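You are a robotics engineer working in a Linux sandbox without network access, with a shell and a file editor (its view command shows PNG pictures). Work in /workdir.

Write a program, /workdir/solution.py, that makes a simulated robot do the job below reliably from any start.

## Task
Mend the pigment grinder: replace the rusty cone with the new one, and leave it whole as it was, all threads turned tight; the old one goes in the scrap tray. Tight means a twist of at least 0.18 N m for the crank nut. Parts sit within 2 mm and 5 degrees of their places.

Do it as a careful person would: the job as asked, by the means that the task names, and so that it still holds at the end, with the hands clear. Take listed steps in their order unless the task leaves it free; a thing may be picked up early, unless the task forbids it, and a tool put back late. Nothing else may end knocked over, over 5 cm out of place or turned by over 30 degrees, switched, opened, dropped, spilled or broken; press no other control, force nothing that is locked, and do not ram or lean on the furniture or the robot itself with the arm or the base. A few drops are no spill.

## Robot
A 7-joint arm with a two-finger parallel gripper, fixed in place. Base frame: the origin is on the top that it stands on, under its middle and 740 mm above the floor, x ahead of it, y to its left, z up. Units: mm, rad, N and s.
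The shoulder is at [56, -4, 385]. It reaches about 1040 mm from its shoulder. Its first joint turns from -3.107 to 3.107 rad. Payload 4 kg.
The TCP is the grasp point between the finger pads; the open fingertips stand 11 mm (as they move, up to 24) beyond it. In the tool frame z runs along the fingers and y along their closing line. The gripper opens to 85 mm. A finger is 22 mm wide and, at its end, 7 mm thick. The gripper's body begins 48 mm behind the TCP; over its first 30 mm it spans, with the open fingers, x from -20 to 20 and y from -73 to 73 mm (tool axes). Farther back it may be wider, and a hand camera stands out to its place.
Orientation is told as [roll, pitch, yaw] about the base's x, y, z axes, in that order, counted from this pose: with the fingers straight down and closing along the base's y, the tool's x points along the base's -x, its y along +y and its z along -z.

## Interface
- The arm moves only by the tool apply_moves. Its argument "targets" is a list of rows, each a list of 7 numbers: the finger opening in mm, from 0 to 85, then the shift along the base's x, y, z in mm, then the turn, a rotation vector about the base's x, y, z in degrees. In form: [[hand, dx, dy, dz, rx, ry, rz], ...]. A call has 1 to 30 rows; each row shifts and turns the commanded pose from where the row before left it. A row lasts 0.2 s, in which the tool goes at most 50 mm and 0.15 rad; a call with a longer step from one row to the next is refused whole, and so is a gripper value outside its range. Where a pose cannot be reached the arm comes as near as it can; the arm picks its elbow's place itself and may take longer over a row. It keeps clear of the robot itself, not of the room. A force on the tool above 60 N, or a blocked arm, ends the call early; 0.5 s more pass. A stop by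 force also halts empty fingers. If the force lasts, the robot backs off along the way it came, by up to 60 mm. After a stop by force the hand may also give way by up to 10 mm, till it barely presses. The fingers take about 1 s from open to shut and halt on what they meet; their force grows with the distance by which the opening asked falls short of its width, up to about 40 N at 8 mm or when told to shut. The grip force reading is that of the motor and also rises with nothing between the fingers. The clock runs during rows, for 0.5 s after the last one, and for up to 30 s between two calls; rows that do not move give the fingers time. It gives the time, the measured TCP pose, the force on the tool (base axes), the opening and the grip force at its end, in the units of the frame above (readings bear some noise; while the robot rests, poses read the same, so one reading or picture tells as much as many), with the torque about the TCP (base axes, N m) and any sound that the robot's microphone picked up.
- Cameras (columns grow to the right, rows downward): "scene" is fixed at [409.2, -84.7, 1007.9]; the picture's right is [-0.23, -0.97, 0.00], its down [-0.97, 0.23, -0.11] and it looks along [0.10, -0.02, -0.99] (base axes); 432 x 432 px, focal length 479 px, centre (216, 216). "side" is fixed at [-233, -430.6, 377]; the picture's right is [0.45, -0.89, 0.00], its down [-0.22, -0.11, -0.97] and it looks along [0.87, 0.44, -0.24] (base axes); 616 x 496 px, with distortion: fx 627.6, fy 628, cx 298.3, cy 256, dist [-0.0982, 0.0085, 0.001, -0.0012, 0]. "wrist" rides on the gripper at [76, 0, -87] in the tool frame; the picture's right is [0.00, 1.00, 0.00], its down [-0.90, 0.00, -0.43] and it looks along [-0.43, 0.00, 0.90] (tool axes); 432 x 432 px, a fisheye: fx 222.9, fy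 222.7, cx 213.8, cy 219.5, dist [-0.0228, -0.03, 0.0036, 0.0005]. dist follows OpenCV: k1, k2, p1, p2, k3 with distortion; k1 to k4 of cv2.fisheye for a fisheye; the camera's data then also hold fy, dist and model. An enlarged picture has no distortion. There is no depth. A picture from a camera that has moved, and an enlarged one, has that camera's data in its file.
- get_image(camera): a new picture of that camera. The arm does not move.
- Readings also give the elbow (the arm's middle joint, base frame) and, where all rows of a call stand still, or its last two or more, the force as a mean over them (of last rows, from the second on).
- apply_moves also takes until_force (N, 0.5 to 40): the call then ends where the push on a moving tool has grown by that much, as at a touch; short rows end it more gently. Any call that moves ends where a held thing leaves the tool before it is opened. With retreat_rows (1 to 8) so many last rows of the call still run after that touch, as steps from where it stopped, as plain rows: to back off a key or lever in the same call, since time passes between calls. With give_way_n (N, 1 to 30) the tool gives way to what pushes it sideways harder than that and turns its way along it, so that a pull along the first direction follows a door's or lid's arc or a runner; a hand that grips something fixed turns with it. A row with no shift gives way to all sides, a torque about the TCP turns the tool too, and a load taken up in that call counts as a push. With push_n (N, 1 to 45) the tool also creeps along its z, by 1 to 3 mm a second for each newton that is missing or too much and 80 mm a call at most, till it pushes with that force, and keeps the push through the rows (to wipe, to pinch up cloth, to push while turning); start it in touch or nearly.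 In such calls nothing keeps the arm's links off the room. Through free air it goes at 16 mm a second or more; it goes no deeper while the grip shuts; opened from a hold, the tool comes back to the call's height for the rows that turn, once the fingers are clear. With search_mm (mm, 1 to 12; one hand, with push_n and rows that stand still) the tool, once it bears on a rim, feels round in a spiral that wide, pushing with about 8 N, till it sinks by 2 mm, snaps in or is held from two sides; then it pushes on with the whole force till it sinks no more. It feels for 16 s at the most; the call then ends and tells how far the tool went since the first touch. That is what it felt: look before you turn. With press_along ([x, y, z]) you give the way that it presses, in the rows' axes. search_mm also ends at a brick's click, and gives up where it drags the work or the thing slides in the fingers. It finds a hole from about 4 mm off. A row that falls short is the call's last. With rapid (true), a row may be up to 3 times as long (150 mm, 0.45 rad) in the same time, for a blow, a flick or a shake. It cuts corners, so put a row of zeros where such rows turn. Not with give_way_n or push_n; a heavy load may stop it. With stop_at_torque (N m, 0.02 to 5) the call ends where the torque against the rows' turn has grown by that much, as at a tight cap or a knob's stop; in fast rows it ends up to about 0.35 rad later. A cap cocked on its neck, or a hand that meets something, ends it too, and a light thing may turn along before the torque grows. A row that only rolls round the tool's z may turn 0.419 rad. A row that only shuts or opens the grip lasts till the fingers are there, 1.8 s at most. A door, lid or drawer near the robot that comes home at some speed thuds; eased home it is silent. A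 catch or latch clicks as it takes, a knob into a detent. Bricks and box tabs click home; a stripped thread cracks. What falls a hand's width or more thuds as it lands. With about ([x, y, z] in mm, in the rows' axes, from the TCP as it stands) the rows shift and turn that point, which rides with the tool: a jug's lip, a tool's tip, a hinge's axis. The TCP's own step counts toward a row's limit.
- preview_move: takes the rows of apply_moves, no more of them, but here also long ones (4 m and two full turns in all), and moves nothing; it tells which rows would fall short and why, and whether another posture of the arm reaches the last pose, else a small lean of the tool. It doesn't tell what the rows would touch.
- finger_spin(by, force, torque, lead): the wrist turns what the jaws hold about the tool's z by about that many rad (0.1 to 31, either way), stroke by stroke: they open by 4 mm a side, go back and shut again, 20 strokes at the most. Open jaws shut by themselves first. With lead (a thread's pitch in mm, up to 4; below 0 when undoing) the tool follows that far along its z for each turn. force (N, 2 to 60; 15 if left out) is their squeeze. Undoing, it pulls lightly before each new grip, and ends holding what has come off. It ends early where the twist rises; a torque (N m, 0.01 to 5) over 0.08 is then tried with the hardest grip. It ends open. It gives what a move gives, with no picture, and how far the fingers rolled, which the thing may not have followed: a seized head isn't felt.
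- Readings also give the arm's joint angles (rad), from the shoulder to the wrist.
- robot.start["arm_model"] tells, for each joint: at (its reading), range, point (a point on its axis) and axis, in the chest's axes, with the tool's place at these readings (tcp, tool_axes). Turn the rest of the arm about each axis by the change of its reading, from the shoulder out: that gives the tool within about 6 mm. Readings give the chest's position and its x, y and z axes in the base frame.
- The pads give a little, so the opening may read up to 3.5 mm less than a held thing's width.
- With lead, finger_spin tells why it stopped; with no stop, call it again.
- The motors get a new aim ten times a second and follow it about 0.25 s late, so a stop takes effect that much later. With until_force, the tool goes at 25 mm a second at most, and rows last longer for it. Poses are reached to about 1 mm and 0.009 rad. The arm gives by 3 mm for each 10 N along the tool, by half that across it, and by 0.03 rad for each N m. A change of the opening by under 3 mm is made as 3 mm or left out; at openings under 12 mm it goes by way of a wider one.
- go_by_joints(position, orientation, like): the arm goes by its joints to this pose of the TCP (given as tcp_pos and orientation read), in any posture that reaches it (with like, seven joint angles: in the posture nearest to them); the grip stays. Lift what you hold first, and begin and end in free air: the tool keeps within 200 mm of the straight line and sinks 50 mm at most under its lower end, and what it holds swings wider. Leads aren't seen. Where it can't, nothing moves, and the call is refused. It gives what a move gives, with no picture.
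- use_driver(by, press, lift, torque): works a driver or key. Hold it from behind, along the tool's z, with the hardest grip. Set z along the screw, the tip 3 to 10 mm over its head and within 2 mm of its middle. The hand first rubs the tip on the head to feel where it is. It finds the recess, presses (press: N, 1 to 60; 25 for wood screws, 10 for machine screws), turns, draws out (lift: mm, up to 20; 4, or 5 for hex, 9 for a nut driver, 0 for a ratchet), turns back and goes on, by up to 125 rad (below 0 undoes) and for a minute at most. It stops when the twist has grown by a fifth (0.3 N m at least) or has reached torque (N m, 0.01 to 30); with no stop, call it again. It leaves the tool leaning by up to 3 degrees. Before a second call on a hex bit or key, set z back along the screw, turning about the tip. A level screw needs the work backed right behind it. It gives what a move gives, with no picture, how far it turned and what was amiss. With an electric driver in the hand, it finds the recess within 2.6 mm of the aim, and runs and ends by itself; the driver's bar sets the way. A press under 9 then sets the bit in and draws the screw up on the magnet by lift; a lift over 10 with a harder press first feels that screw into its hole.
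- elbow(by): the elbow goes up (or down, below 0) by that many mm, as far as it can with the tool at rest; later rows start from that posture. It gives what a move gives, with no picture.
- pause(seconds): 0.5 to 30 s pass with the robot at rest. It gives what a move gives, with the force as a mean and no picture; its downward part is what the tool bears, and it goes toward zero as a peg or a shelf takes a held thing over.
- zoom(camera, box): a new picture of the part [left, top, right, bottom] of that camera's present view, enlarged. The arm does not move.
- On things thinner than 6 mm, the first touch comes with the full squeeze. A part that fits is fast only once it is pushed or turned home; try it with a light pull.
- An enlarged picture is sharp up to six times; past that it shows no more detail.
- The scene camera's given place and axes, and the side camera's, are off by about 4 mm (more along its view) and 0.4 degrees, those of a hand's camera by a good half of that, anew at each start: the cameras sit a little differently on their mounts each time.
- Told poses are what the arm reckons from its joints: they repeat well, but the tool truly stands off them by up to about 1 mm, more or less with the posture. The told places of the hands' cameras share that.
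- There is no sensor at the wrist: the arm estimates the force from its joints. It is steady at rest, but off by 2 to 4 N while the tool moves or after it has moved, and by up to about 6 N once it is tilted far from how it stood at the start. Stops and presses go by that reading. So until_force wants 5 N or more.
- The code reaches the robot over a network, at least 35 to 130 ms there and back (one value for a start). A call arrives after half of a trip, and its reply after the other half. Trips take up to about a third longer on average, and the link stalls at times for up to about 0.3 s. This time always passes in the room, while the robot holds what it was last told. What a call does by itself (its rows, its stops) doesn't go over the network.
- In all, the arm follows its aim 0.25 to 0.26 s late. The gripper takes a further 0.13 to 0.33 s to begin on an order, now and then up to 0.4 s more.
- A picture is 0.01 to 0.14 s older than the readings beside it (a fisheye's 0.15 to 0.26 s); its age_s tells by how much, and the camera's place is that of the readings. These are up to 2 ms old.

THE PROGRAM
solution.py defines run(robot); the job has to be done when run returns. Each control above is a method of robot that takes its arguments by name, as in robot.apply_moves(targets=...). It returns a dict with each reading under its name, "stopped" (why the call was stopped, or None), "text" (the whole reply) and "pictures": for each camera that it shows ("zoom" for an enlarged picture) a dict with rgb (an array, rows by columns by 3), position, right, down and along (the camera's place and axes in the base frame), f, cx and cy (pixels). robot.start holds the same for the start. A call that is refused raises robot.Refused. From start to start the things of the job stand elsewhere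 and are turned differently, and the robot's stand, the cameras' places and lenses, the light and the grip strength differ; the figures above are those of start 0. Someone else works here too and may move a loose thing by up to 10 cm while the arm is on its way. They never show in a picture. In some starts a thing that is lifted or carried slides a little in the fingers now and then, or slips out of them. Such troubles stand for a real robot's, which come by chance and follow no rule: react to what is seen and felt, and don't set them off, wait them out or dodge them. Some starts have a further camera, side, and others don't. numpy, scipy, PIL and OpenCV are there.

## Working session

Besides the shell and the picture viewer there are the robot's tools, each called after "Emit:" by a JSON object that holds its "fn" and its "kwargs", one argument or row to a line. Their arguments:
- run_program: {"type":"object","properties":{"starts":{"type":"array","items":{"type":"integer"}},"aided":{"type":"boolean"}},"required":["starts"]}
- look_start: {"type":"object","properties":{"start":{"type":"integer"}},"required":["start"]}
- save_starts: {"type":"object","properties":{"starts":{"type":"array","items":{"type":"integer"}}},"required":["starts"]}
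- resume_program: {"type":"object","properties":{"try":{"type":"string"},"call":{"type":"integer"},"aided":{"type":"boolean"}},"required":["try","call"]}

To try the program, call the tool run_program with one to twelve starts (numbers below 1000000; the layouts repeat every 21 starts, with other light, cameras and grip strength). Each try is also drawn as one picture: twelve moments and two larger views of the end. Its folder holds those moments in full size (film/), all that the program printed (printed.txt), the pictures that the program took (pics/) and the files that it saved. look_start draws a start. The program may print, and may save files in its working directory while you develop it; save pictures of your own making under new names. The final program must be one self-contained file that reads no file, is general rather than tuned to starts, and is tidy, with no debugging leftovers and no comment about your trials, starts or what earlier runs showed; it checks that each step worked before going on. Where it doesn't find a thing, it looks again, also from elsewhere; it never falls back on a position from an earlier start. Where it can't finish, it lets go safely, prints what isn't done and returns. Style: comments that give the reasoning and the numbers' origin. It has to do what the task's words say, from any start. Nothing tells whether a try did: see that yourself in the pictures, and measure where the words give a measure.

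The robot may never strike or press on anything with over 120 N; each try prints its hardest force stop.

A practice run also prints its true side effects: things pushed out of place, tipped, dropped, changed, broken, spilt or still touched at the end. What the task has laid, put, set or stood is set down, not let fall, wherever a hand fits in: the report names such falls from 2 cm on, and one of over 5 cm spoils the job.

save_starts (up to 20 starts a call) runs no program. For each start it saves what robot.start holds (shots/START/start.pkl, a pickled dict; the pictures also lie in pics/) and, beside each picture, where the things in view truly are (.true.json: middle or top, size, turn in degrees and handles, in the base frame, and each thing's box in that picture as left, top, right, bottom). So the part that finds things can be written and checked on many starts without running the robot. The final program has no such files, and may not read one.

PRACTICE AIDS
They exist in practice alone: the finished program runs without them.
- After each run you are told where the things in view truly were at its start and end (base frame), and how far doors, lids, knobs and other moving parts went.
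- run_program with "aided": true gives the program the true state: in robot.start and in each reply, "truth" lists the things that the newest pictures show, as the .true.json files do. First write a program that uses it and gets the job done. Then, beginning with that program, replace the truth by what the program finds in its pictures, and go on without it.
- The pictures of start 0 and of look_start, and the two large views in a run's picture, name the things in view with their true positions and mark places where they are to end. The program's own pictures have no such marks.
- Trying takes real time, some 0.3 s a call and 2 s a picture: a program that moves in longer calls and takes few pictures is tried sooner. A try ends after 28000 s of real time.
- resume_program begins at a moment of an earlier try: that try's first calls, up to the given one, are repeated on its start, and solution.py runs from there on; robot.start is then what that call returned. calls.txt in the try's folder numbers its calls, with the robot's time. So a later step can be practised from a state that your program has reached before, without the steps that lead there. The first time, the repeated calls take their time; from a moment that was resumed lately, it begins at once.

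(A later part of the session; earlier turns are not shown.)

```bash
cd /workdir; ls; wc -l core.py solution.py; cat mk.sh; cat x_brk.py; cat tail.py
```

```text
aided1.py
cal.pkl
core.py
core_v1.py
core_v2.py
core_v3.py
dat.py
dev_last.py
e1.py
e2.py
e3.py
ex1.py
ex2.py
ex3.py
ex4.py
ex5.py
ex6.py
g1.py
g2.py
g3.py
g4.py
g5.py
g6.py
g7.py
lg.sh
lib0.py
mk.sh
mkstate.py
mont.py
ortho.py
pics
pr.sh
q1.py
q2.py
q3.py
q4.py
q5.py
runs
sc.py
shots
smoke.py
solution.py
start0
summ.py
t1.py
tail.py
tcal.pkl
vis.py
vv.py
wide.pkl
x_brk.py
x_hop.py
x_tumble.py
  1312 core.py
  1447 solution.py
  2759 total
#!/bin/bash
# dev build: core + harness (+ extra lines from $1)
cat core.py tail.py > solution.py; [ -n "$1" ] && echo -e "$1" >> solution.py; python -c "import solution" 
def _run(robot):
    j=_load(robot,STATE); a=j.arm; n=j.nut
    j.reach_for_nut(0.2); a.fingers(0); out=[]
    def rd():
        r=robot._r.pause(seconds=0.6); a.look(j.spindle+125*UP,60); return r['wrist_torque'][2],_T['crank nut']['yaw']
    t0,y0=rd()
    for k in range(16):
        a.roll(0.012 if k<10 else 0.04,j.spindle); t,y=rd(); out.append('%.2f/%d'%(t-t0,y-y0))
    print(*out)


# ======================================================================= DEV HARNESS
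import pickle as _pk, sys as _sys, traceback as _tb, time as _time
_LOG=[]; _META=[]; _T={}; _S={'depth':0,'job':None,'clock':0,'last':{}}
_N={'rusty cone':'rusty cone','new cone':'new cone','hopper':'grinder hopper','cover':'hopper cover','crank':'grinder crank','nut':'crank nut'}
def _f(x):
    if isinstance(x,np.ndarray):
        if x.shape==(3,3): return 'R(%.1f,%.1f,y%.1f)'%(*np.degrees(tilt_of(x[:,2]*np.sign(x[2,2]))[:2]),np.degrees(yaw_of(x)))
        return '['+' '.join('%.1f'%v for v in x.ravel()[:9])+']'
    if isinstance(x,(list,tuple)): return '('+' '.join(_f(v) for v in x[:9])+')'
    if isinstance(x,Part): return x.name
    if isinstance(x,(float,np.floating)): return '%.2f'%x
    if isinstance(x,View): return 'v%d'%getattr(x,'n',-1)
    return str(x)[:160]
def _log(*a): _LOG.append('%5.0f '%_S['clock']+' '*_S['depth']+' '.join(_f(x) for x in a))
def _true(p):
    t=_T.get(_N[p.name])
    if not t: return None
    c=np.array(t['centre']); c[2]=t['foot_top_z'][0] if t['tilt']<8 else c[2]-p.top/2
    if p.name=='crank': c-=29.3*way(np.radians(t['yaw']))
    return c
def _err(p):
    c=_true(p)
    if c is None or p.foot is None: return ''
    t=_T[_N[p.name]]; return 'err'+_f(p.foot-c)+' ttilt %s tyaw %s'%(t['tilt'],t['yaw'])
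class _Robot:
    def __init__(s,r): s._r=r; s.start=r.start; s.Refused=r.Refused; s._n=0; s._note(r.start)
    def _note(s,rep):
        _S['clock']=rep.get('clock',_S['clock']) or _S['clock']
        for t in rep.get('truth',[]):
            o=_T.get(t['name']); _T[t['name']]=t; j=_S['job']; held=j and j.arm.held and _N[j.arm.held.name]
            if o and 'centre' in t and t['name']!=held and not (j and j.arm.gap<29 and t['name']=='crank nut') and t['name'] in list(_N.values())+['pigment grinder','spares board','letter r block','scrap tray','grinder leaflet'] and length(np.subtract(o['centre'],t['centre']))>2.5 and not (t['name']=='crank nut' and length(np.subtract(o['centre'],t['centre']))<4):
                _log('!! MOVED',t['name'],o['centre'],o.get('yaw'),'->',t['centre'],t.get('yaw'),t.get('tilt'))
        extra=[l for l in rep['text'].split('\n') if l.strip() and not l.startswith(('clock','tcp_pos','orientation','force','mean force','wrist_t','finger_gap','grip_f','joint','elbow','chest')) and 'changed by as much' not in l]
        return extra
    def __getattr__(s,name):
        def call(**k):
            rep=getattr(s._r,name)(**k); s._n+=1; extra=s._note(rep)
            if name=='zoom': _S['pic']=rep['pictures']['zoom']
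            elif name=='pause': _log('.pause',rep['wrist_torque'][2],rep['force'])
            else:
                o={a:b for a,b in k.items() if a!='targets'}
                if o or [e for e in extra if 'stops so far' not in e] or VERBOSE: _log('.c%d'%s._n,len(k.get('targets',[])),' '.join(f'{a[:7]}={b}' for a,b in o.items()),rep['tcp_pos'],'F',rep['force'],'tz',rep['wrist_torque'][2],'gap',rep['finger_gap'],' | '.join(e[:110] for e in extra if 'stops so far' not in e).replace('; the commanded pose is now the measured one',''))
            return rep
        return call
VERBOSE=False
def _wrap(cls,name,after=None,before=False):
    fn=getattr(cls,name)
    def w(self,*a,**k):
        if before: _log('>',name,*a); _S['depth']+=1
        try: r=fn(self,*a,**k)
        except (Mishap,Failure) as e:
            if not getattr(e,'told',0): e.told=1; _log('!! '+type(e).__name__,e)
            raise
        finally:
            if before: _S['depth']-=1
        if after: _log(name,*after(self,a,r))
        return r
    setattr(cls,name,w)
_look=Arm.look
def _look2(self,point,radius):
    v=_look(self,point,radius); v.n=len(_META); j=_S['job']; fr=_sys._getframe(1); tag=[]
    while fr and len(tag)<2:
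        if fr.f_code.co_name not in ('w','look_down','<listcomp>'): tag.append(fr.f_code.co_name)
        fr=fr.f_back
    pic=_S['pic']
    _META.append(dict(pic,rgb=cv2.imencode('.png',pic['rgb'])[1],tag='.'.join(tag),p=self.position,R=self.axes,gap=self.gap,truth=dict(_T),held=self.held and self.held.name,cal=self.correction,wood=v.wood,point=point,
        parts={p.name:(p.foot,p.axes) for p in j.parts},spindle=j.spindle,stack=[p.name for p in j.stack],clock=_S['clock']))
    _S['view']=v; return v
Arm.look=_look2
def _sc(p): return _S['view'],_S['view'].match(p.shape,p.foot,p.axes,0.3)[0]
def _gerr(j): return 'err'+_f((j.spindle-_T['pigment grinder']['centre'])*FLAT) if 'pigment grinder' in _T else ''
for _n in ('survey','park','scrap','fit','screw_on','unscrew','start_thread','find','find_tray','find_grinder','clear_away','find_on_spindle','follow_grinder','line_up_hopper'): _wrap(Job,_n,before=True)
_wrap(Job,'sight',lambda j,a,r:(a[0],r,*_sc(a[0]),a[0].foot,a[0].axes,_err(a[0])))
_wrap(Job,'measure',lambda j,a,r:(a[0],r,*_sc(a[0]),a[0].foot,a[0].axes,_err(a[0])))
_wrap(Job,'sight_held',lambda j,a,r:(j.arm.held,*_sc(j.arm.held),'grasp',j.arm.grasp[0],j.arm.held.axes,_err(j.arm.held)))
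_wrap(Job,'sight_grinder',lambda j,a,r:(r,a[0],a[0].match(j.stack_shape(),j.spindle,UPRIGHT,0.4)[0],a[0].match(SPINDLE_TIP,j.spindle,UPRIGHT)[0],j.spindle,_gerr(j)))
_wrap(Job,'sight_base',lambda j,a,r:(r,_T.get('pigment grinder',{}).get('yaw')))
_wrap(Job,'calibrate',lambda j,a,r:(_S.setdefault('first',[_T.get(n,{}).get('yaw') for n in ('crank nut','grinder crank','pigment grinder')]),j.arm.correction[:3],np.degrees(j.arm.correction[3:])*10,j.spindle,_gerr(j)))
_wrap(Job,'free_spot',lambda j,a,r:(a[0],r))
_wrap(Job,'lower',lambda j,a,r:(r,))
_wrap(Job,'nut_is_loose',lambda j,a,r:(r,j.arm.position,_T.get('crank nut',{}).get('foot_top_z')))
_wrap(Arm,'hold',lambda s,a,r:(a[0],s.grasp[0],'gap',s.gap))
_wrap(Arm,'tighten',lambda s,a,r:(r,[(_T.get(n,{}).get('foot_top_z',[0])[0],_T.get(n,{}).get('yaw')) for n in ('crank nut','grinder crank','pigment grinder')],_S.get('first')))
_init=Job.__init__
def _init2(self,robot): _init(self,robot); _S['job']=self
Job.__init__=_init2
_run=run
def run(robot):
    t=_time.process_time()
    try: _run(_Robot(robot))
    except Exception: _LOG.append(_tb.format_exc()); print(_LOG[-1][-200:])
    finally:
        j=_S['job']; _log('END cpu',_time.process_time()-t,'tray',j.tray,'crank angle',np.degrees(j.crank.home),{n:(_T[n]['centre'],_T[n]['yaw'],_T[n]['tilt']) for n in ('pigment grinder','grinder crank') if n in _T})
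        open('log.txt','w').write('\n'.join(_LOG)+'\n'); _pk.dump(_META,open('views.pkl','wb'))
        print('mishaps:',[l.split('!!')[1][:60] for l in _LOG if '!!' in l][:6])
# ---- state for resuming
import zlib as _z, base64 as _b64
def _dump(j):
    d={k:v for k,v in j.__dict__.items() if k in('spindle','base_axes','tray','bad_spots','kept_free')}
    d['stack']=[p.name for p in j.stack]; d['parts']={p.name:{k:getattr(p,k) for k in('foot','axes','level','home','lost')} for p in j.parts}
    d['arm']={k:v for k,v in j.arm.__dict__.items() if k not in('robot','held','lens')}; d['held']=j.arm.held and j.arm.held.name
    d['lens']={k:(v if k!='rgb' else np.zeros((v.shape[0],1),np.uint8)) for k,v in j.arm.lens.items()}
    d['bench']=j.bench and (j.bench.cells[170,170],j.bench.to_edge.round().astype(np.int16),np.minimum(j.bench.to_thing,120).round().astype(np.int16))
    return d
def _load(robot,text):
    d=_pk.loads(_z.decompress(_b64.b64decode(text))); j=Job.__new__(Job); j.robot=robot; j.arm=a=Arm.__new__(Arm); a.robot=robot
    a.__dict__.update(d['arm']); a.lens=d['lens']; a.read(robot.start)
    if length(a.aim-a.position)>5: a.aim,a.aim_axes=a.position,a.axes
    j.parts=make_parts(); j.rusty,j.new,j.hopper,j.cover,j.crank,j.nut=j.parts; by={p.name:p for p in j.parts}
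    for n,s in d['parts'].items(): by[n].__dict__.update(s)
    a.held=by.get(d['held']); j.stack=[by[n] for n in d['stack']]
    for k in('spindle','base_axes','tray','bad_spots','kept_free'): setattr(j,k,d.get(k,[]))
    j.bench=None
    if d['bench']:
        j.bench=b=Bench.__new__(Bench); b.cells=grid(d['bench'][0],510,Bench.STEP); b.to_edge,b.to_thing=(x.astype(float) for x in d['bench'][1:])
    _S['job']=j; return j
_att=Job.attempt
def _att2(self,step):
    _S['k']=_S.get('k',-1)+1
    try: open('state_%d_call%d.txt'%(_S['k'],self.robot._n),'wb').write(_b64.b64encode(_z.compress(_pk.dumps(_dump(self)))))
    except Exception as e: _log('no state',e)
    return _att(self,step)
Job.attempt=_att2
```

```bash
cd /workdir; sed -n 1,480p core.py
```

```text
"""Replace the rusty cone of the pigment grinder and leave the grinder whole and tight.

The grinder is a stack on one spindle: cone, hopper, cover, crank and nut. The program unscrews
the nut, lays the parts out on free bench, sets the rusty cone into the scrap tray and builds the
stack again round the new cone. Every part is found by matching its rims, which are circles of
known size, to the edges in the hand camera's pictures, and is looked at again before each grip.

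Units are mm, rad, N and N m, in the base frame unless a comment says otherwise. The sizes of
the parts are measured from calibrated pictures of them.
"""
import cv2
import numpy as np
from scipy import ndimage
from scipy.optimize import least_squares
from scipy.spatial.transform import Rotation


class Mishap(Exception):
    """A step didn't work, but may after a new look."""


class Failure(Exception):
    """The job can't be finished."""


# ---------------------------------------------------------------------------------- geometry

UP = np.array([0.0, 0.0, 1.0])
FLAT = np.array([1.0, 1.0, 0.0])
UPRIGHT = np.eye(3)


def turn(vector):
    return Rotation.from_rotvec(vector).as_matrix()


def wrap(angle):
    return (angle + np.pi) % (2 * np.pi) - np.pi


def way(angle):
    """The level unit vector at this angle from the base's x."""
    return np.stack([np.cos(angle), np.sin(angle), np.zeros_like(angle, float)], -1)


def length(vector):
    return np.linalg.norm(vector, axis=-1)


def tilt_of(axis):
    """The rotation vector that takes the vertical to this axis."""
    normal = np.cross(UP, axis)
    return normal / max(length(normal), 1e-9) * np.arctan2(length(normal), axis[2])


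def yaw_of(axes):
    """Where the x of these axes points once their z is set vertical."""
    x = turn(-tilt_of(axes[:, 2] * np.sign(axes[2, 2]))) @ axes[:, 0]
    return np.arctan2(x[1], x[0])


def tool_axes(heading, tilt=(0, 0, 0)):
    """Fingers down, the camera's side towards the heading, and all that tilted."""
    return turn(tilt) @ turn(heading * UP) @ np.diag([1.0, -1.0, -1.0])


def grid(centre, half, step):
    line = np.arange(-round(half / step), round(half / step) + 1) * step
    x, y = np.meshgrid(line, line)
    return centre + np.stack([x, y, 0 * x], -1)


# ------------------------------------------------------------------------------------- parts
# A shape is a list of edge points in the part's own axes (origin in the middle of its foot).
# Each row holds the point, the edge's direction there, and two normals that have to face the
# camera for the edge to show. A normal of zeros asks nothing.

NEAR, FAR = 1, -1


def rim(height, radius, side=0, count=48, flank=0.0):
    """A circle that shows all round or on one side, unless a flank of this slope hides it."""
    out = way((np.arange(count) + 0.5) * 2 * np.pi / count)
    return np.hstack([out * radius + UP * height, np.cross(UP, out), out * side + UP * flank / 4,
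                      out * bool(flank) + UP * flank])


def straight(start, end, count=16):
    along = np.subtract(end, start) / length(np.subtract(end, start))
    return np.hstack([np.linspace(start, end, count), np.tile(np.r_[along, np.zeros(6)], (count, 1))])


def shifted(shape, offset):
    return shape + np.r_[offset, np.zeros(9)]


def bore(height):
    """The 8.6 mm bore with its 1 mm chamfer."""
    return np.vstack([rim(height, 5.3, count=32), rim(height - 1, 4.3, FAR, 32)])


# Colours are (log red/green, log green/blue, log brightness) less those of the bench's wood,
# which takes out the light and the camera's colour cast. Each is a lowest and a highest triple.
WOOD = (-0.10, -0.11, -0.65), (0.11, 0.14, 0.50)
RED = (0.20, -0.45, -1.40), (0.90, -0.05, -0.30)
BLUE = (-1.20, -1.30, -1.50), (-0.15, -0.38, 0.50)
BRASS = (-0.15, 0.18, -1.60), (0.40, 0.90, 0.60)
STEEL = (-0.45, -0.55, -0.55), (0.05, -0.12, 1.00)
BLACK = (-0.45, -0.55, -1.70), (0.10, -0.10, -0.35)
RUST = (0.03, -0.30, -1.50), (0.50, 0.10, -0.05)


class Part:
    """What a part looks like, how it is held, and where it is believed to be.

    face is a circle (height, radius) on which its colour shows; pinch is the height at which
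    the pads' ends bear, and width its width there; seat is its foot's height in the grinder.
    """

    def __init__(self, name, shape, colour, face, top, radius, pinch, width, seat, lever=None):
        self.name, self.colour, self.face = name, colour, rim(*face)[:, :3]
        self.top, self.radius, self.pinch, self.width, self.seat = top, radius, pinch, width, seat
        self.round = np.vstack(shape)
        self.mouth = self.round[0, 2]  # the height of the bore's upper end
        self.lever = lever
        self.shape = np.vstack(shape + [lever]) if lever is not None else self.round
        self.opening = min(width + 24, 80)
        self.foot, self.axes = None, UPRIGHT
        self.level = seat  # its foot's height while it is on the spindle
        self.home = 0.0    # the way that it points in the grinder
        self.lost = True

    def middle(self):
        return self.foot + self.axes @ [0 if self.lever is None else KNOB / 2, 0, self.top / 2]

    def extent(self):
        """The radius round its middle that a picture of it has to cover."""
        return 54 if self.lever is not None else np.hypot(self.radius, self.top / 2) + 12


KNOB = 61  # from the crank's bore to its knob
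SPINDLE_TOP = 129
NUT_FREE = SPINDLE_TOP - 1.6  # the chamfers let the loose nut sink this far
SPINDLE_TIP = rim(SPINDLE_TOP, 3.1)
RECESS_TOP = 52  # the ring that takes the hopper
RECESS = np.vstack([rim(RECESS_TOP, 29.5, count=64), rim(RECESS_TOP, 33.2, count=32)])
BASE = np.vstack([straight(a + 11 * UP, b + 11 * UP) for a, b in (
    (way(k) * 51.6 - way(k + np.pi / 2) * 44, way(k) * 51.6 + way(k + np.pi / 2) * 44)
    for k in np.arange(4) * np.pi / 2)])


def make_parts():
    cone = [rim(34, 9.7), rim(33, 10.7, NEAR), bore(34), rim(8, 19.6, FAR, 64, 0.55),
            rim(1.5, 19.9, NEAR, 64)]
    hopper = [rim(44, 27), rim(44, 25), rim(43, 28), rim(43, 24, FAR), rim(1, 24, FAR),
              rim(1, 28, NEAR)]
    cover = [rim(22, 11), bore(22), rim(11, 11, NEAR), rim(9, 28, FAR, 96), rim(6.5, 28, NEAR, 96)]
    lever = np.vstack([straight((16, y, 5), (48, y, 5)) for y in (-5.5, 5.5)]
                      + [shifted(rim(21.5, 8.6, count=24), (KNOB, 0, 0))])
    nut = [rim(17, 13), rim(16, 14), bore(17), rim(6, 14.1, NEAR)]
    return (Part('rusty cone', cone, RUST, (34, 7.5), 34, 20, 29, 22, 46),
            Part('new cone', cone, STEEL, (34, 7.5), 34, 20, 29, 22, 46),
            Part('hopper', hopper, BRASS, (44, 26), 44, 28, 30, 56, 46),
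            Part('cover', cover, BLACK, (10, 19), 22, 28, 17, 22, 84),
            Part('crank', [rim(14, 11), bore(14)], STEEL, (14, 8), 30, 11, 7, 22, 106, lever),
            Part('nut', nut, BRASS, (17, 9), 17, 14, 11, 28, 120))


# ---------------------------------------------------------------------------------- pictures

GOOD_MATCH = 0.5  # a rim that is there scores 0.6 to 0.9, wood grain and paint below 0.4


def within(colours, limits):
    return ((colours >= limits[0]) & (colours <= limits[1])).all(-1)


class View:
    """A picture without distortion and the camera that took it."""

    def __init__(self, picture, correction=np.zeros(6), wood=None, hand=None):
        self.rgb = picture['rgb'].astype(np.float32)
        self.focal = picture['f']
        self.centre = np.array([picture['cx'], picture['cy']]) - 0.5
        self.told = (np.array(picture['position'], float),
                     np.column_stack([picture['right'], picture['down'], picture['along']]))
        self.correct(correction)
        self.wood = self.wood_colour() if wood is None else wood
        self.hand = hand  # the tool's place, axes and finger gap
        self.fields = {}

    def correct(self, correction):
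        """Shift and turn the told camera by six numbers in its own axes."""
        origin, axes = self.told
        self.origin, self.axes = origin + axes @ correction[:3], axes @ turn(correction[3:])

    def local(self, points):
        return (points - self.origin) @ self.axes

    def pixels(self, points):
        local = self.local(points)
        return self.focal * local[..., :2] / np.maximum(local[..., 2:], 1e-3) + self.centre

    def scale(self, point):
        """Pixels per mm at this point."""
        return self.focal / max(self.local(point)[2], 30)

    def shows(self, pixels):
        return ((pixels >= 2) & (pixels <= np.array(self.rgb.shape[1::-1]) - 3)).all(-1)

    @staticmethod
    def sample(image, pixels):
        table = np.clip(pixels, -1e4, 1e4).reshape(-1, pixels.shape[-2], 2).astype(np.float32)
        values = cv2.remap(image, table, None, cv2.INTER_LINEAR, borderMode=cv2.BORDER_REPLICATE)
        return values.reshape(*pixels.shape[:-1], -1)

    def tints(self):
        log = np.log(cv2.GaussianBlur(self.rgb, (0, 0), 0.8) + 6)
        return np.dstack([log[..., 0] - log[..., 1], log[..., 1] - log[..., 2], log.mean(2)])

    def wood_colour(self):
        """The bench is by far the largest light orange thing in a wide picture."""
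        tints = self.tints()
        orange = tints[within(tints, ((0.1, 0.29, 4.3), (0.55, 0.65, 6)))]
        return np.median(orange, 0) if len(orange) else np.array([0.27, 0.4, 4.8])

    def colours(self, points):
        """The colour at each point, relative to the wood; NaN outside the picture."""
        pixels = self.pixels(points)
        values = self.sample(self.tints(), pixels) - self.wood
        return np.where(self.shows(pixels)[..., None], values, np.nan)

    def smoothed(self, sigma):
        # The logarithm lets edges on the black cover count like those on bright steel.
        return cv2.GaussianBlur(np.log(self.rgb + 40), (0, 0), sigma)

    def edge_field(self, sigma):
        """Edge direction as a complex number of twice the angle, of size 1 on a clear edge."""
        sigma = round(sigma, 1)
        if sigma not in self.fields:
            image = self.smoothed(sigma)
            dx, dy = (cv2.Sobel(image, -1, *order) * sigma / 8 for order in ((1, 0), (0, 1)))
            xx, yy, xy = (dx * dx).sum(2), (dy * dy).sum(2), (dx * dy).sum(2)
            self.fields[sigma] = (xx - yy + 2j * xy) / (xx + yy + 0.03 ** 2)  # 0.03: the grain
        return self.fields[sigma]

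    def behind_fingers(self, points):
        """A finger is 22 mm wide, with its link as thick, and ends 20 mm beyond the TCP."""
        position, axes, gap = self.hand
        points, eye = (points - position) @ axes, (self.origin - position) @ axes
        share = (np.linspace(-15, 20, 8)[:, None] - eye[2]) / (points[:, 2] - eye[2])
        x, y, _ = abs(eye + share[..., None] * (points - eye)).T
        return ((share.T < 1) & (x < 11) & (y > gap / 2 + 1) & (y < gap / 2 + 22)).any(1)

    def outline(self, shape, foot, axes):
        """The shape's points that face the camera, their pixels, and their normals there."""
        points = foot + shape[:, :3] @ axes.T
        sight = (self.origin - points) / length(self.origin - points)[:, None]
        facing = ~self.behind_fingers(points)
        for face in shape[:, 6:9], shape[:, 9:]:
            facing &= (((face @ axes.T) * sight).sum(1) > 0.08) | ~face.any(1)
        pixels = self.pixels(points)
        along = self.pixels(points + 0.1 * shape[:, 3:6] @ axes.T) - pixels
        normals = along[:, ::-1] * [1, -1] / np.maximum(length(along), 1e-9)[:, None]
        return shape[facing, :3], pixels[facing], normals[facing]

    def match(self, shape, feet, axes, blur=0.2):
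        """For each foot, how well the picture's edges run along the shape's (-1 to 1)."""
        feet = np.reshape(feet, (-1, 3))
        field = self.edge_field(max(1.0, blur * self.scale(feet.mean(0))))
        points, _, normals = self.outline(shape, feet.mean(0), axes)
        wanted = (normals[:, 0] - 1j * normals[:, 1]) ** 2
        scores = []
        for some in np.array_split(feet, len(feet) // 4000 + 1):
            pixels = self.pixels(some[:, None] + points @ axes.T)
            shown = self.shows(pixels)
            index = np.rint(pixels * shown[..., None]).astype(int)
            scores.append(((field[index[..., 1], index[..., 0]] * wanted).real * shown).mean(1))
        return np.concatenate(scores)

    def nearest_edges(self, pixels, normals, reach):
        """The edge next to each pixel along its normal, and how clear it is (0 to 1)."""
        steps = np.arange(-np.ceil(2 * reach + 2), np.ceil(2 * reach + 2) + 0.1, 0.5)
        lines = self.sample(self.smoothed(1.0), pixels[:, None] + steps[:, None] * normals[:, None])
        slope = length(lines[:, 2:] - lines[:, :-2])
        before, here, after, steps = slope[:, :-2], slope[:, 1:-1], slope[:, 2:], steps[2:-2]
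        clear = (here > before) * (here >= after) * here ** 2 / (here ** 2 + 0.05 ** 2)
        best = np.arange(len(pixels)), (clear * np.exp(-0.5 * (steps / reach) ** 2)).argmax(1)
        bend = np.minimum(before - 2 * here + after, -1e-9)
        offset = steps[best[1]] + np.clip(0.25 * (before - after) / bend, -0.5, 0.5)[best]
        return pixels + offset[:, None] * normals, clear[best]


def refine(views, shape, foot, axes, lift=0.0, tilt=0.0, yaw=0.0):
    """Fit a pose to the edges. The foot is free to shift level; lift, tilt and yaw say by about
    how much it may change in those ways."""
    slack = np.array([3, 3, lift, tilt, tilt, yaw])
    change = np.zeros(6)

    def pose(change):
        return foot + (change * slack)[:3], turn((change * slack)[3:]) @ axes

    def misses(change):
        at, held = pose(change)
        rows = [change]
        for view, points, edges, normals, clear, unit in seen:
            miss = ((view.pixels(at + points @ held.T) - edges) * normals).sum(1) / unit
            rows.append(np.sqrt(clear / 2) * miss / np.sqrt(1 + miss ** 2))  # outliers level off
        return np.concatenate(rows)

    for reach in (0.7, 0.4, 0.3, 0.25):  # mm; neighbouring rims lie 1 mm apart
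        seen = []
        for view in views:
            points, pixels, normals = view.outline(shape, *pose(change))
            shown, span = view.shows(pixels), reach * view.scale(foot)
            if shown.any():
                edges, clear = view.nearest_edges(pixels[shown], normals[shown], max(1.0, span))
                seen.append((view, points[shown], edges, normals[shown], clear, max(0.5, 0.4 * span)))
        change = least_squares(misses, change, method='lm').x
    return pose(change)


def best_place(view, shape, foot, axes, half):
    """The best matching foot within half mm of this one, at its height."""
    for half, step in ((half, 0.8), (1.2, 0.3)):
        feet = grid(foot, half, step).reshape(-1, 3)
        foot = feet[view.match(shape, feet, axes, 0.8 * step).argmax()]
    return foot


def best_yaw(view, shape, foot, yaws):
    scores = [view.match(shape, foot, turn(yaw * UP), 0.8)[0] for yaw in yaws]
    return turn(yaws[np.argmax(scores)] * UP)


def best_tilt(views, part, foot, axes, tilts):
    """The best matching of these tilts. They keep the mouth, the plainest feature, in place."""
    mouth = foot + axes[:, 2] * part.mouth
    poses = [(mouth - held[:, 2] * part.mouth, held) for held in turn(tilts) @ axes]
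    # The mouth's own rims hardly change with the tilt, so only the others have a vote.
    shape = part.shape[length(part.shape[:, :3] - UP * part.mouth) > 13]
    return max(poses, key=lambda pose: sum(view.match(shape, *pose, 0.8)[0] for view in views))


def peaks(scores, places, count, apart):
    """The places of the highest local maxima, which lie at least so many cells apart."""
    top = scores == ndimage.maximum_filter(scores, 2 * apart + 1)
    order = np.argsort(-scores[top])[:count]
    return list(zip(scores[top][order], places[top][order]))


def has_colour(view, part, foot, axes):
    colours = view.colours(foot + part.face @ axes.T)
    return within(colours, part.colour).mean() > 0.4


def candidates(view, part, centre, half):
    """Poses in a wide picture at which this part may stand, upright or leaning, best first."""
    feet = grid(centre, half, 1.5)
    stances = [UPRIGHT] + [turn(0.3 * way(k * np.pi / 3)) for k in range(6)]
    found = []
    for axes in stances:
        scores = view.match(part.round, feet, axes, 1.0).reshape(feet.shape[:2])
        for score, foot in peaks(scores, feet, 5, 8):
            if score > 0.3 and has_colour(view, part, foot, axes):
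                foot, held = refine([view], part.round, foot, axes, tilt=0.1)
                if part.lever is not None:
                    held = best_yaw(view, part.lever, foot, np.arange(0, 2 * np.pi, 0.03))
                found.append((view.match(part.shape, foot, held)[0], foot, held))
        if found and max(entry[0] for entry in found) > 0.7:
            break
    found.sort(key=lambda entry: -entry[0])
    return [entry[1:] for entry in found if entry[0] > GOOD_MATCH - 0.05]


def red_bases(view, centre, half):
    """Places where a dark red plate stands on wood. The leaflet's grinders stand on white."""
    cells = grid(centre * FLAT + 15 * UP, half, 4.0)
    colours = view.colours(cells)
    distance = length(grid(np.zeros(3), 112, 4.0))

    def share(mask, region):
        return cv2.filter2D(mask.astype(np.float32), -1, region / region.sum())

    red = share(within(colours, RED), distance < 56)
    wood = share(within(colours, WOOD), (distance > 76) & (distance < 112))
    return [cell * FLAT for score, cell in peaks(red * wood, cells, 3, 15) if score > 0.06]


def blue_tray(view, centre, half):
    """The middle of a whole blue square of the tray's size (110 mm), or None."""
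    cells = grid(centre * FLAT + 22 * UP, half, 2.0)  # just under its rim
    blue = ndimage.binary_closing(within(view.colours(cells), BLUE), iterations=2)
    labels, count = ndimage.label(ndimage.binary_opening(blue, iterations=1))
    for label in 1 + np.argsort(-np.bincount(labels.ravel())[1:])[:3]:
        middle, sides, _ = cv2.minAreaRect(cells[labels == label][:, :2].astype(np.float32))
        if 95 < min(sides) and max(sides) < 140:
            return np.array([*middle, 0.0])
    return None


class Bench:
    """A map of the bench top, from wide pictures taken at several places."""

    STEP = 3.0

    def __init__(self, views, grinder):
        self.cells = grid(grinder, 510, self.STEP)
        colours = np.array([view.colours(self.cells) for view in views])
        wood = within(colours, WOOD).any(0)
        top = self.grown(self.grown(wood, -3), 21) | (length(self.cells - grinder) < 70)
        labels, _ = ndimage.label(self.grown(top, -18))
        top = ndimage.binary_fill_holes(labels == labels[self.index(grinder)])
        self.to_edge = self.distance(top) - self.distance(~top)
        # Paint lies flat, so it looks the same from two places; whatever stands up does not, even
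        # if it is wooden. Paint differs by 0.04 at most, a block 24 mm high by 0.13 and more.
        self.to_thing = self.distance(self.parallax(colours[..., 2]) < 0.06)

    @staticmethod
    def parallax(maps):
        """How much the fine detail differs between the two maps of brightness that agree best."""
        blur = ndimage.gaussian_filter
        detail = [blur(image, 1) - blur(image, 5) for image in np.nan_to_num(maps)]
        unseen = np.isnan(maps)
        return np.sqrt(np.min([blur((detail[a] - detail[b]) ** 2 + (unseen[a] | unseen[b]), 2)
                               for a in range(len(maps)) for b in range(a)], 0))

    def distance(self, mask):
        return ndimage.distance_transform_edt(np.pad(mask, 1))[1:-1, 1:-1] * self.STEP

    def grown(self, mask, by):
        return self.distance(mask) > -by if by < 0 else self.distance(~mask) <= by

    def forget(self, point, radius):
        self.to_thing = self.distance((self.to_thing > 0) | (length(self.cells - point * FLAT) < radius))

    def index(self, points):
        index = np.rint((points - self.cells[0, 0]) / self.STEP).astype(int)
        index = np.clip(index, 0, len(self.cells) - 1)
        return index[..., 1], index[..., 0]

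    def inset(self, points):
        """How far inside the bench's edge and the leaflet's foot these points lie."""
        return self.to_edge[self.index(points)]

    def clearance(self, points):
        return np.minimum(self.inset(points), self.to_thing[self.index(points)])


# --------------------------------------------------------------------------------------- arm

WRIST = 310            # from the TCP back to the wrist joint
WRIST_REACH = 258, 700  # radii round the first joint within which the wrist gets over the bench
PAD_END = 18           # the pads bear this far beyond the TCP; the fingers end 5 mm further


class Arm:
    """Absolute moves on top of the robot's relative rows, and the hand camera."""

    def __init__(self, robot):
        start = robot.start
        self.robot = robot
        self.pivot = np.add(start['chest position'], start['arm_model']['point'][0]) * FLAT
        self.opening = min(85.0, start['finger_gap'])
        self.held = None
        self.read(start)
        self.aim, self.aim_axes = self.position, self.axes
        self.lens = start['pictures']['wrist']
        camera = np.column_stack([self.lens['right'], self.lens['down'], self.lens['along']])
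        self.camera = self.axes.T @ (self.lens['position'] - self.position), self.axes.T @ camera
        self.correction = np.zeros(6)
        self.wood = None

    def read(self, reply):
        self.position = np.array(reply['tcp_pos'], float)
        self.axes = (Rotation.from_euler('xyz', reply['orientation']).as_matrix()
                     @ np.diag([-1.0, 1.0, -1.0]))
        self.gap = reply['finger_gap']

    def azimuth(self, point):
```

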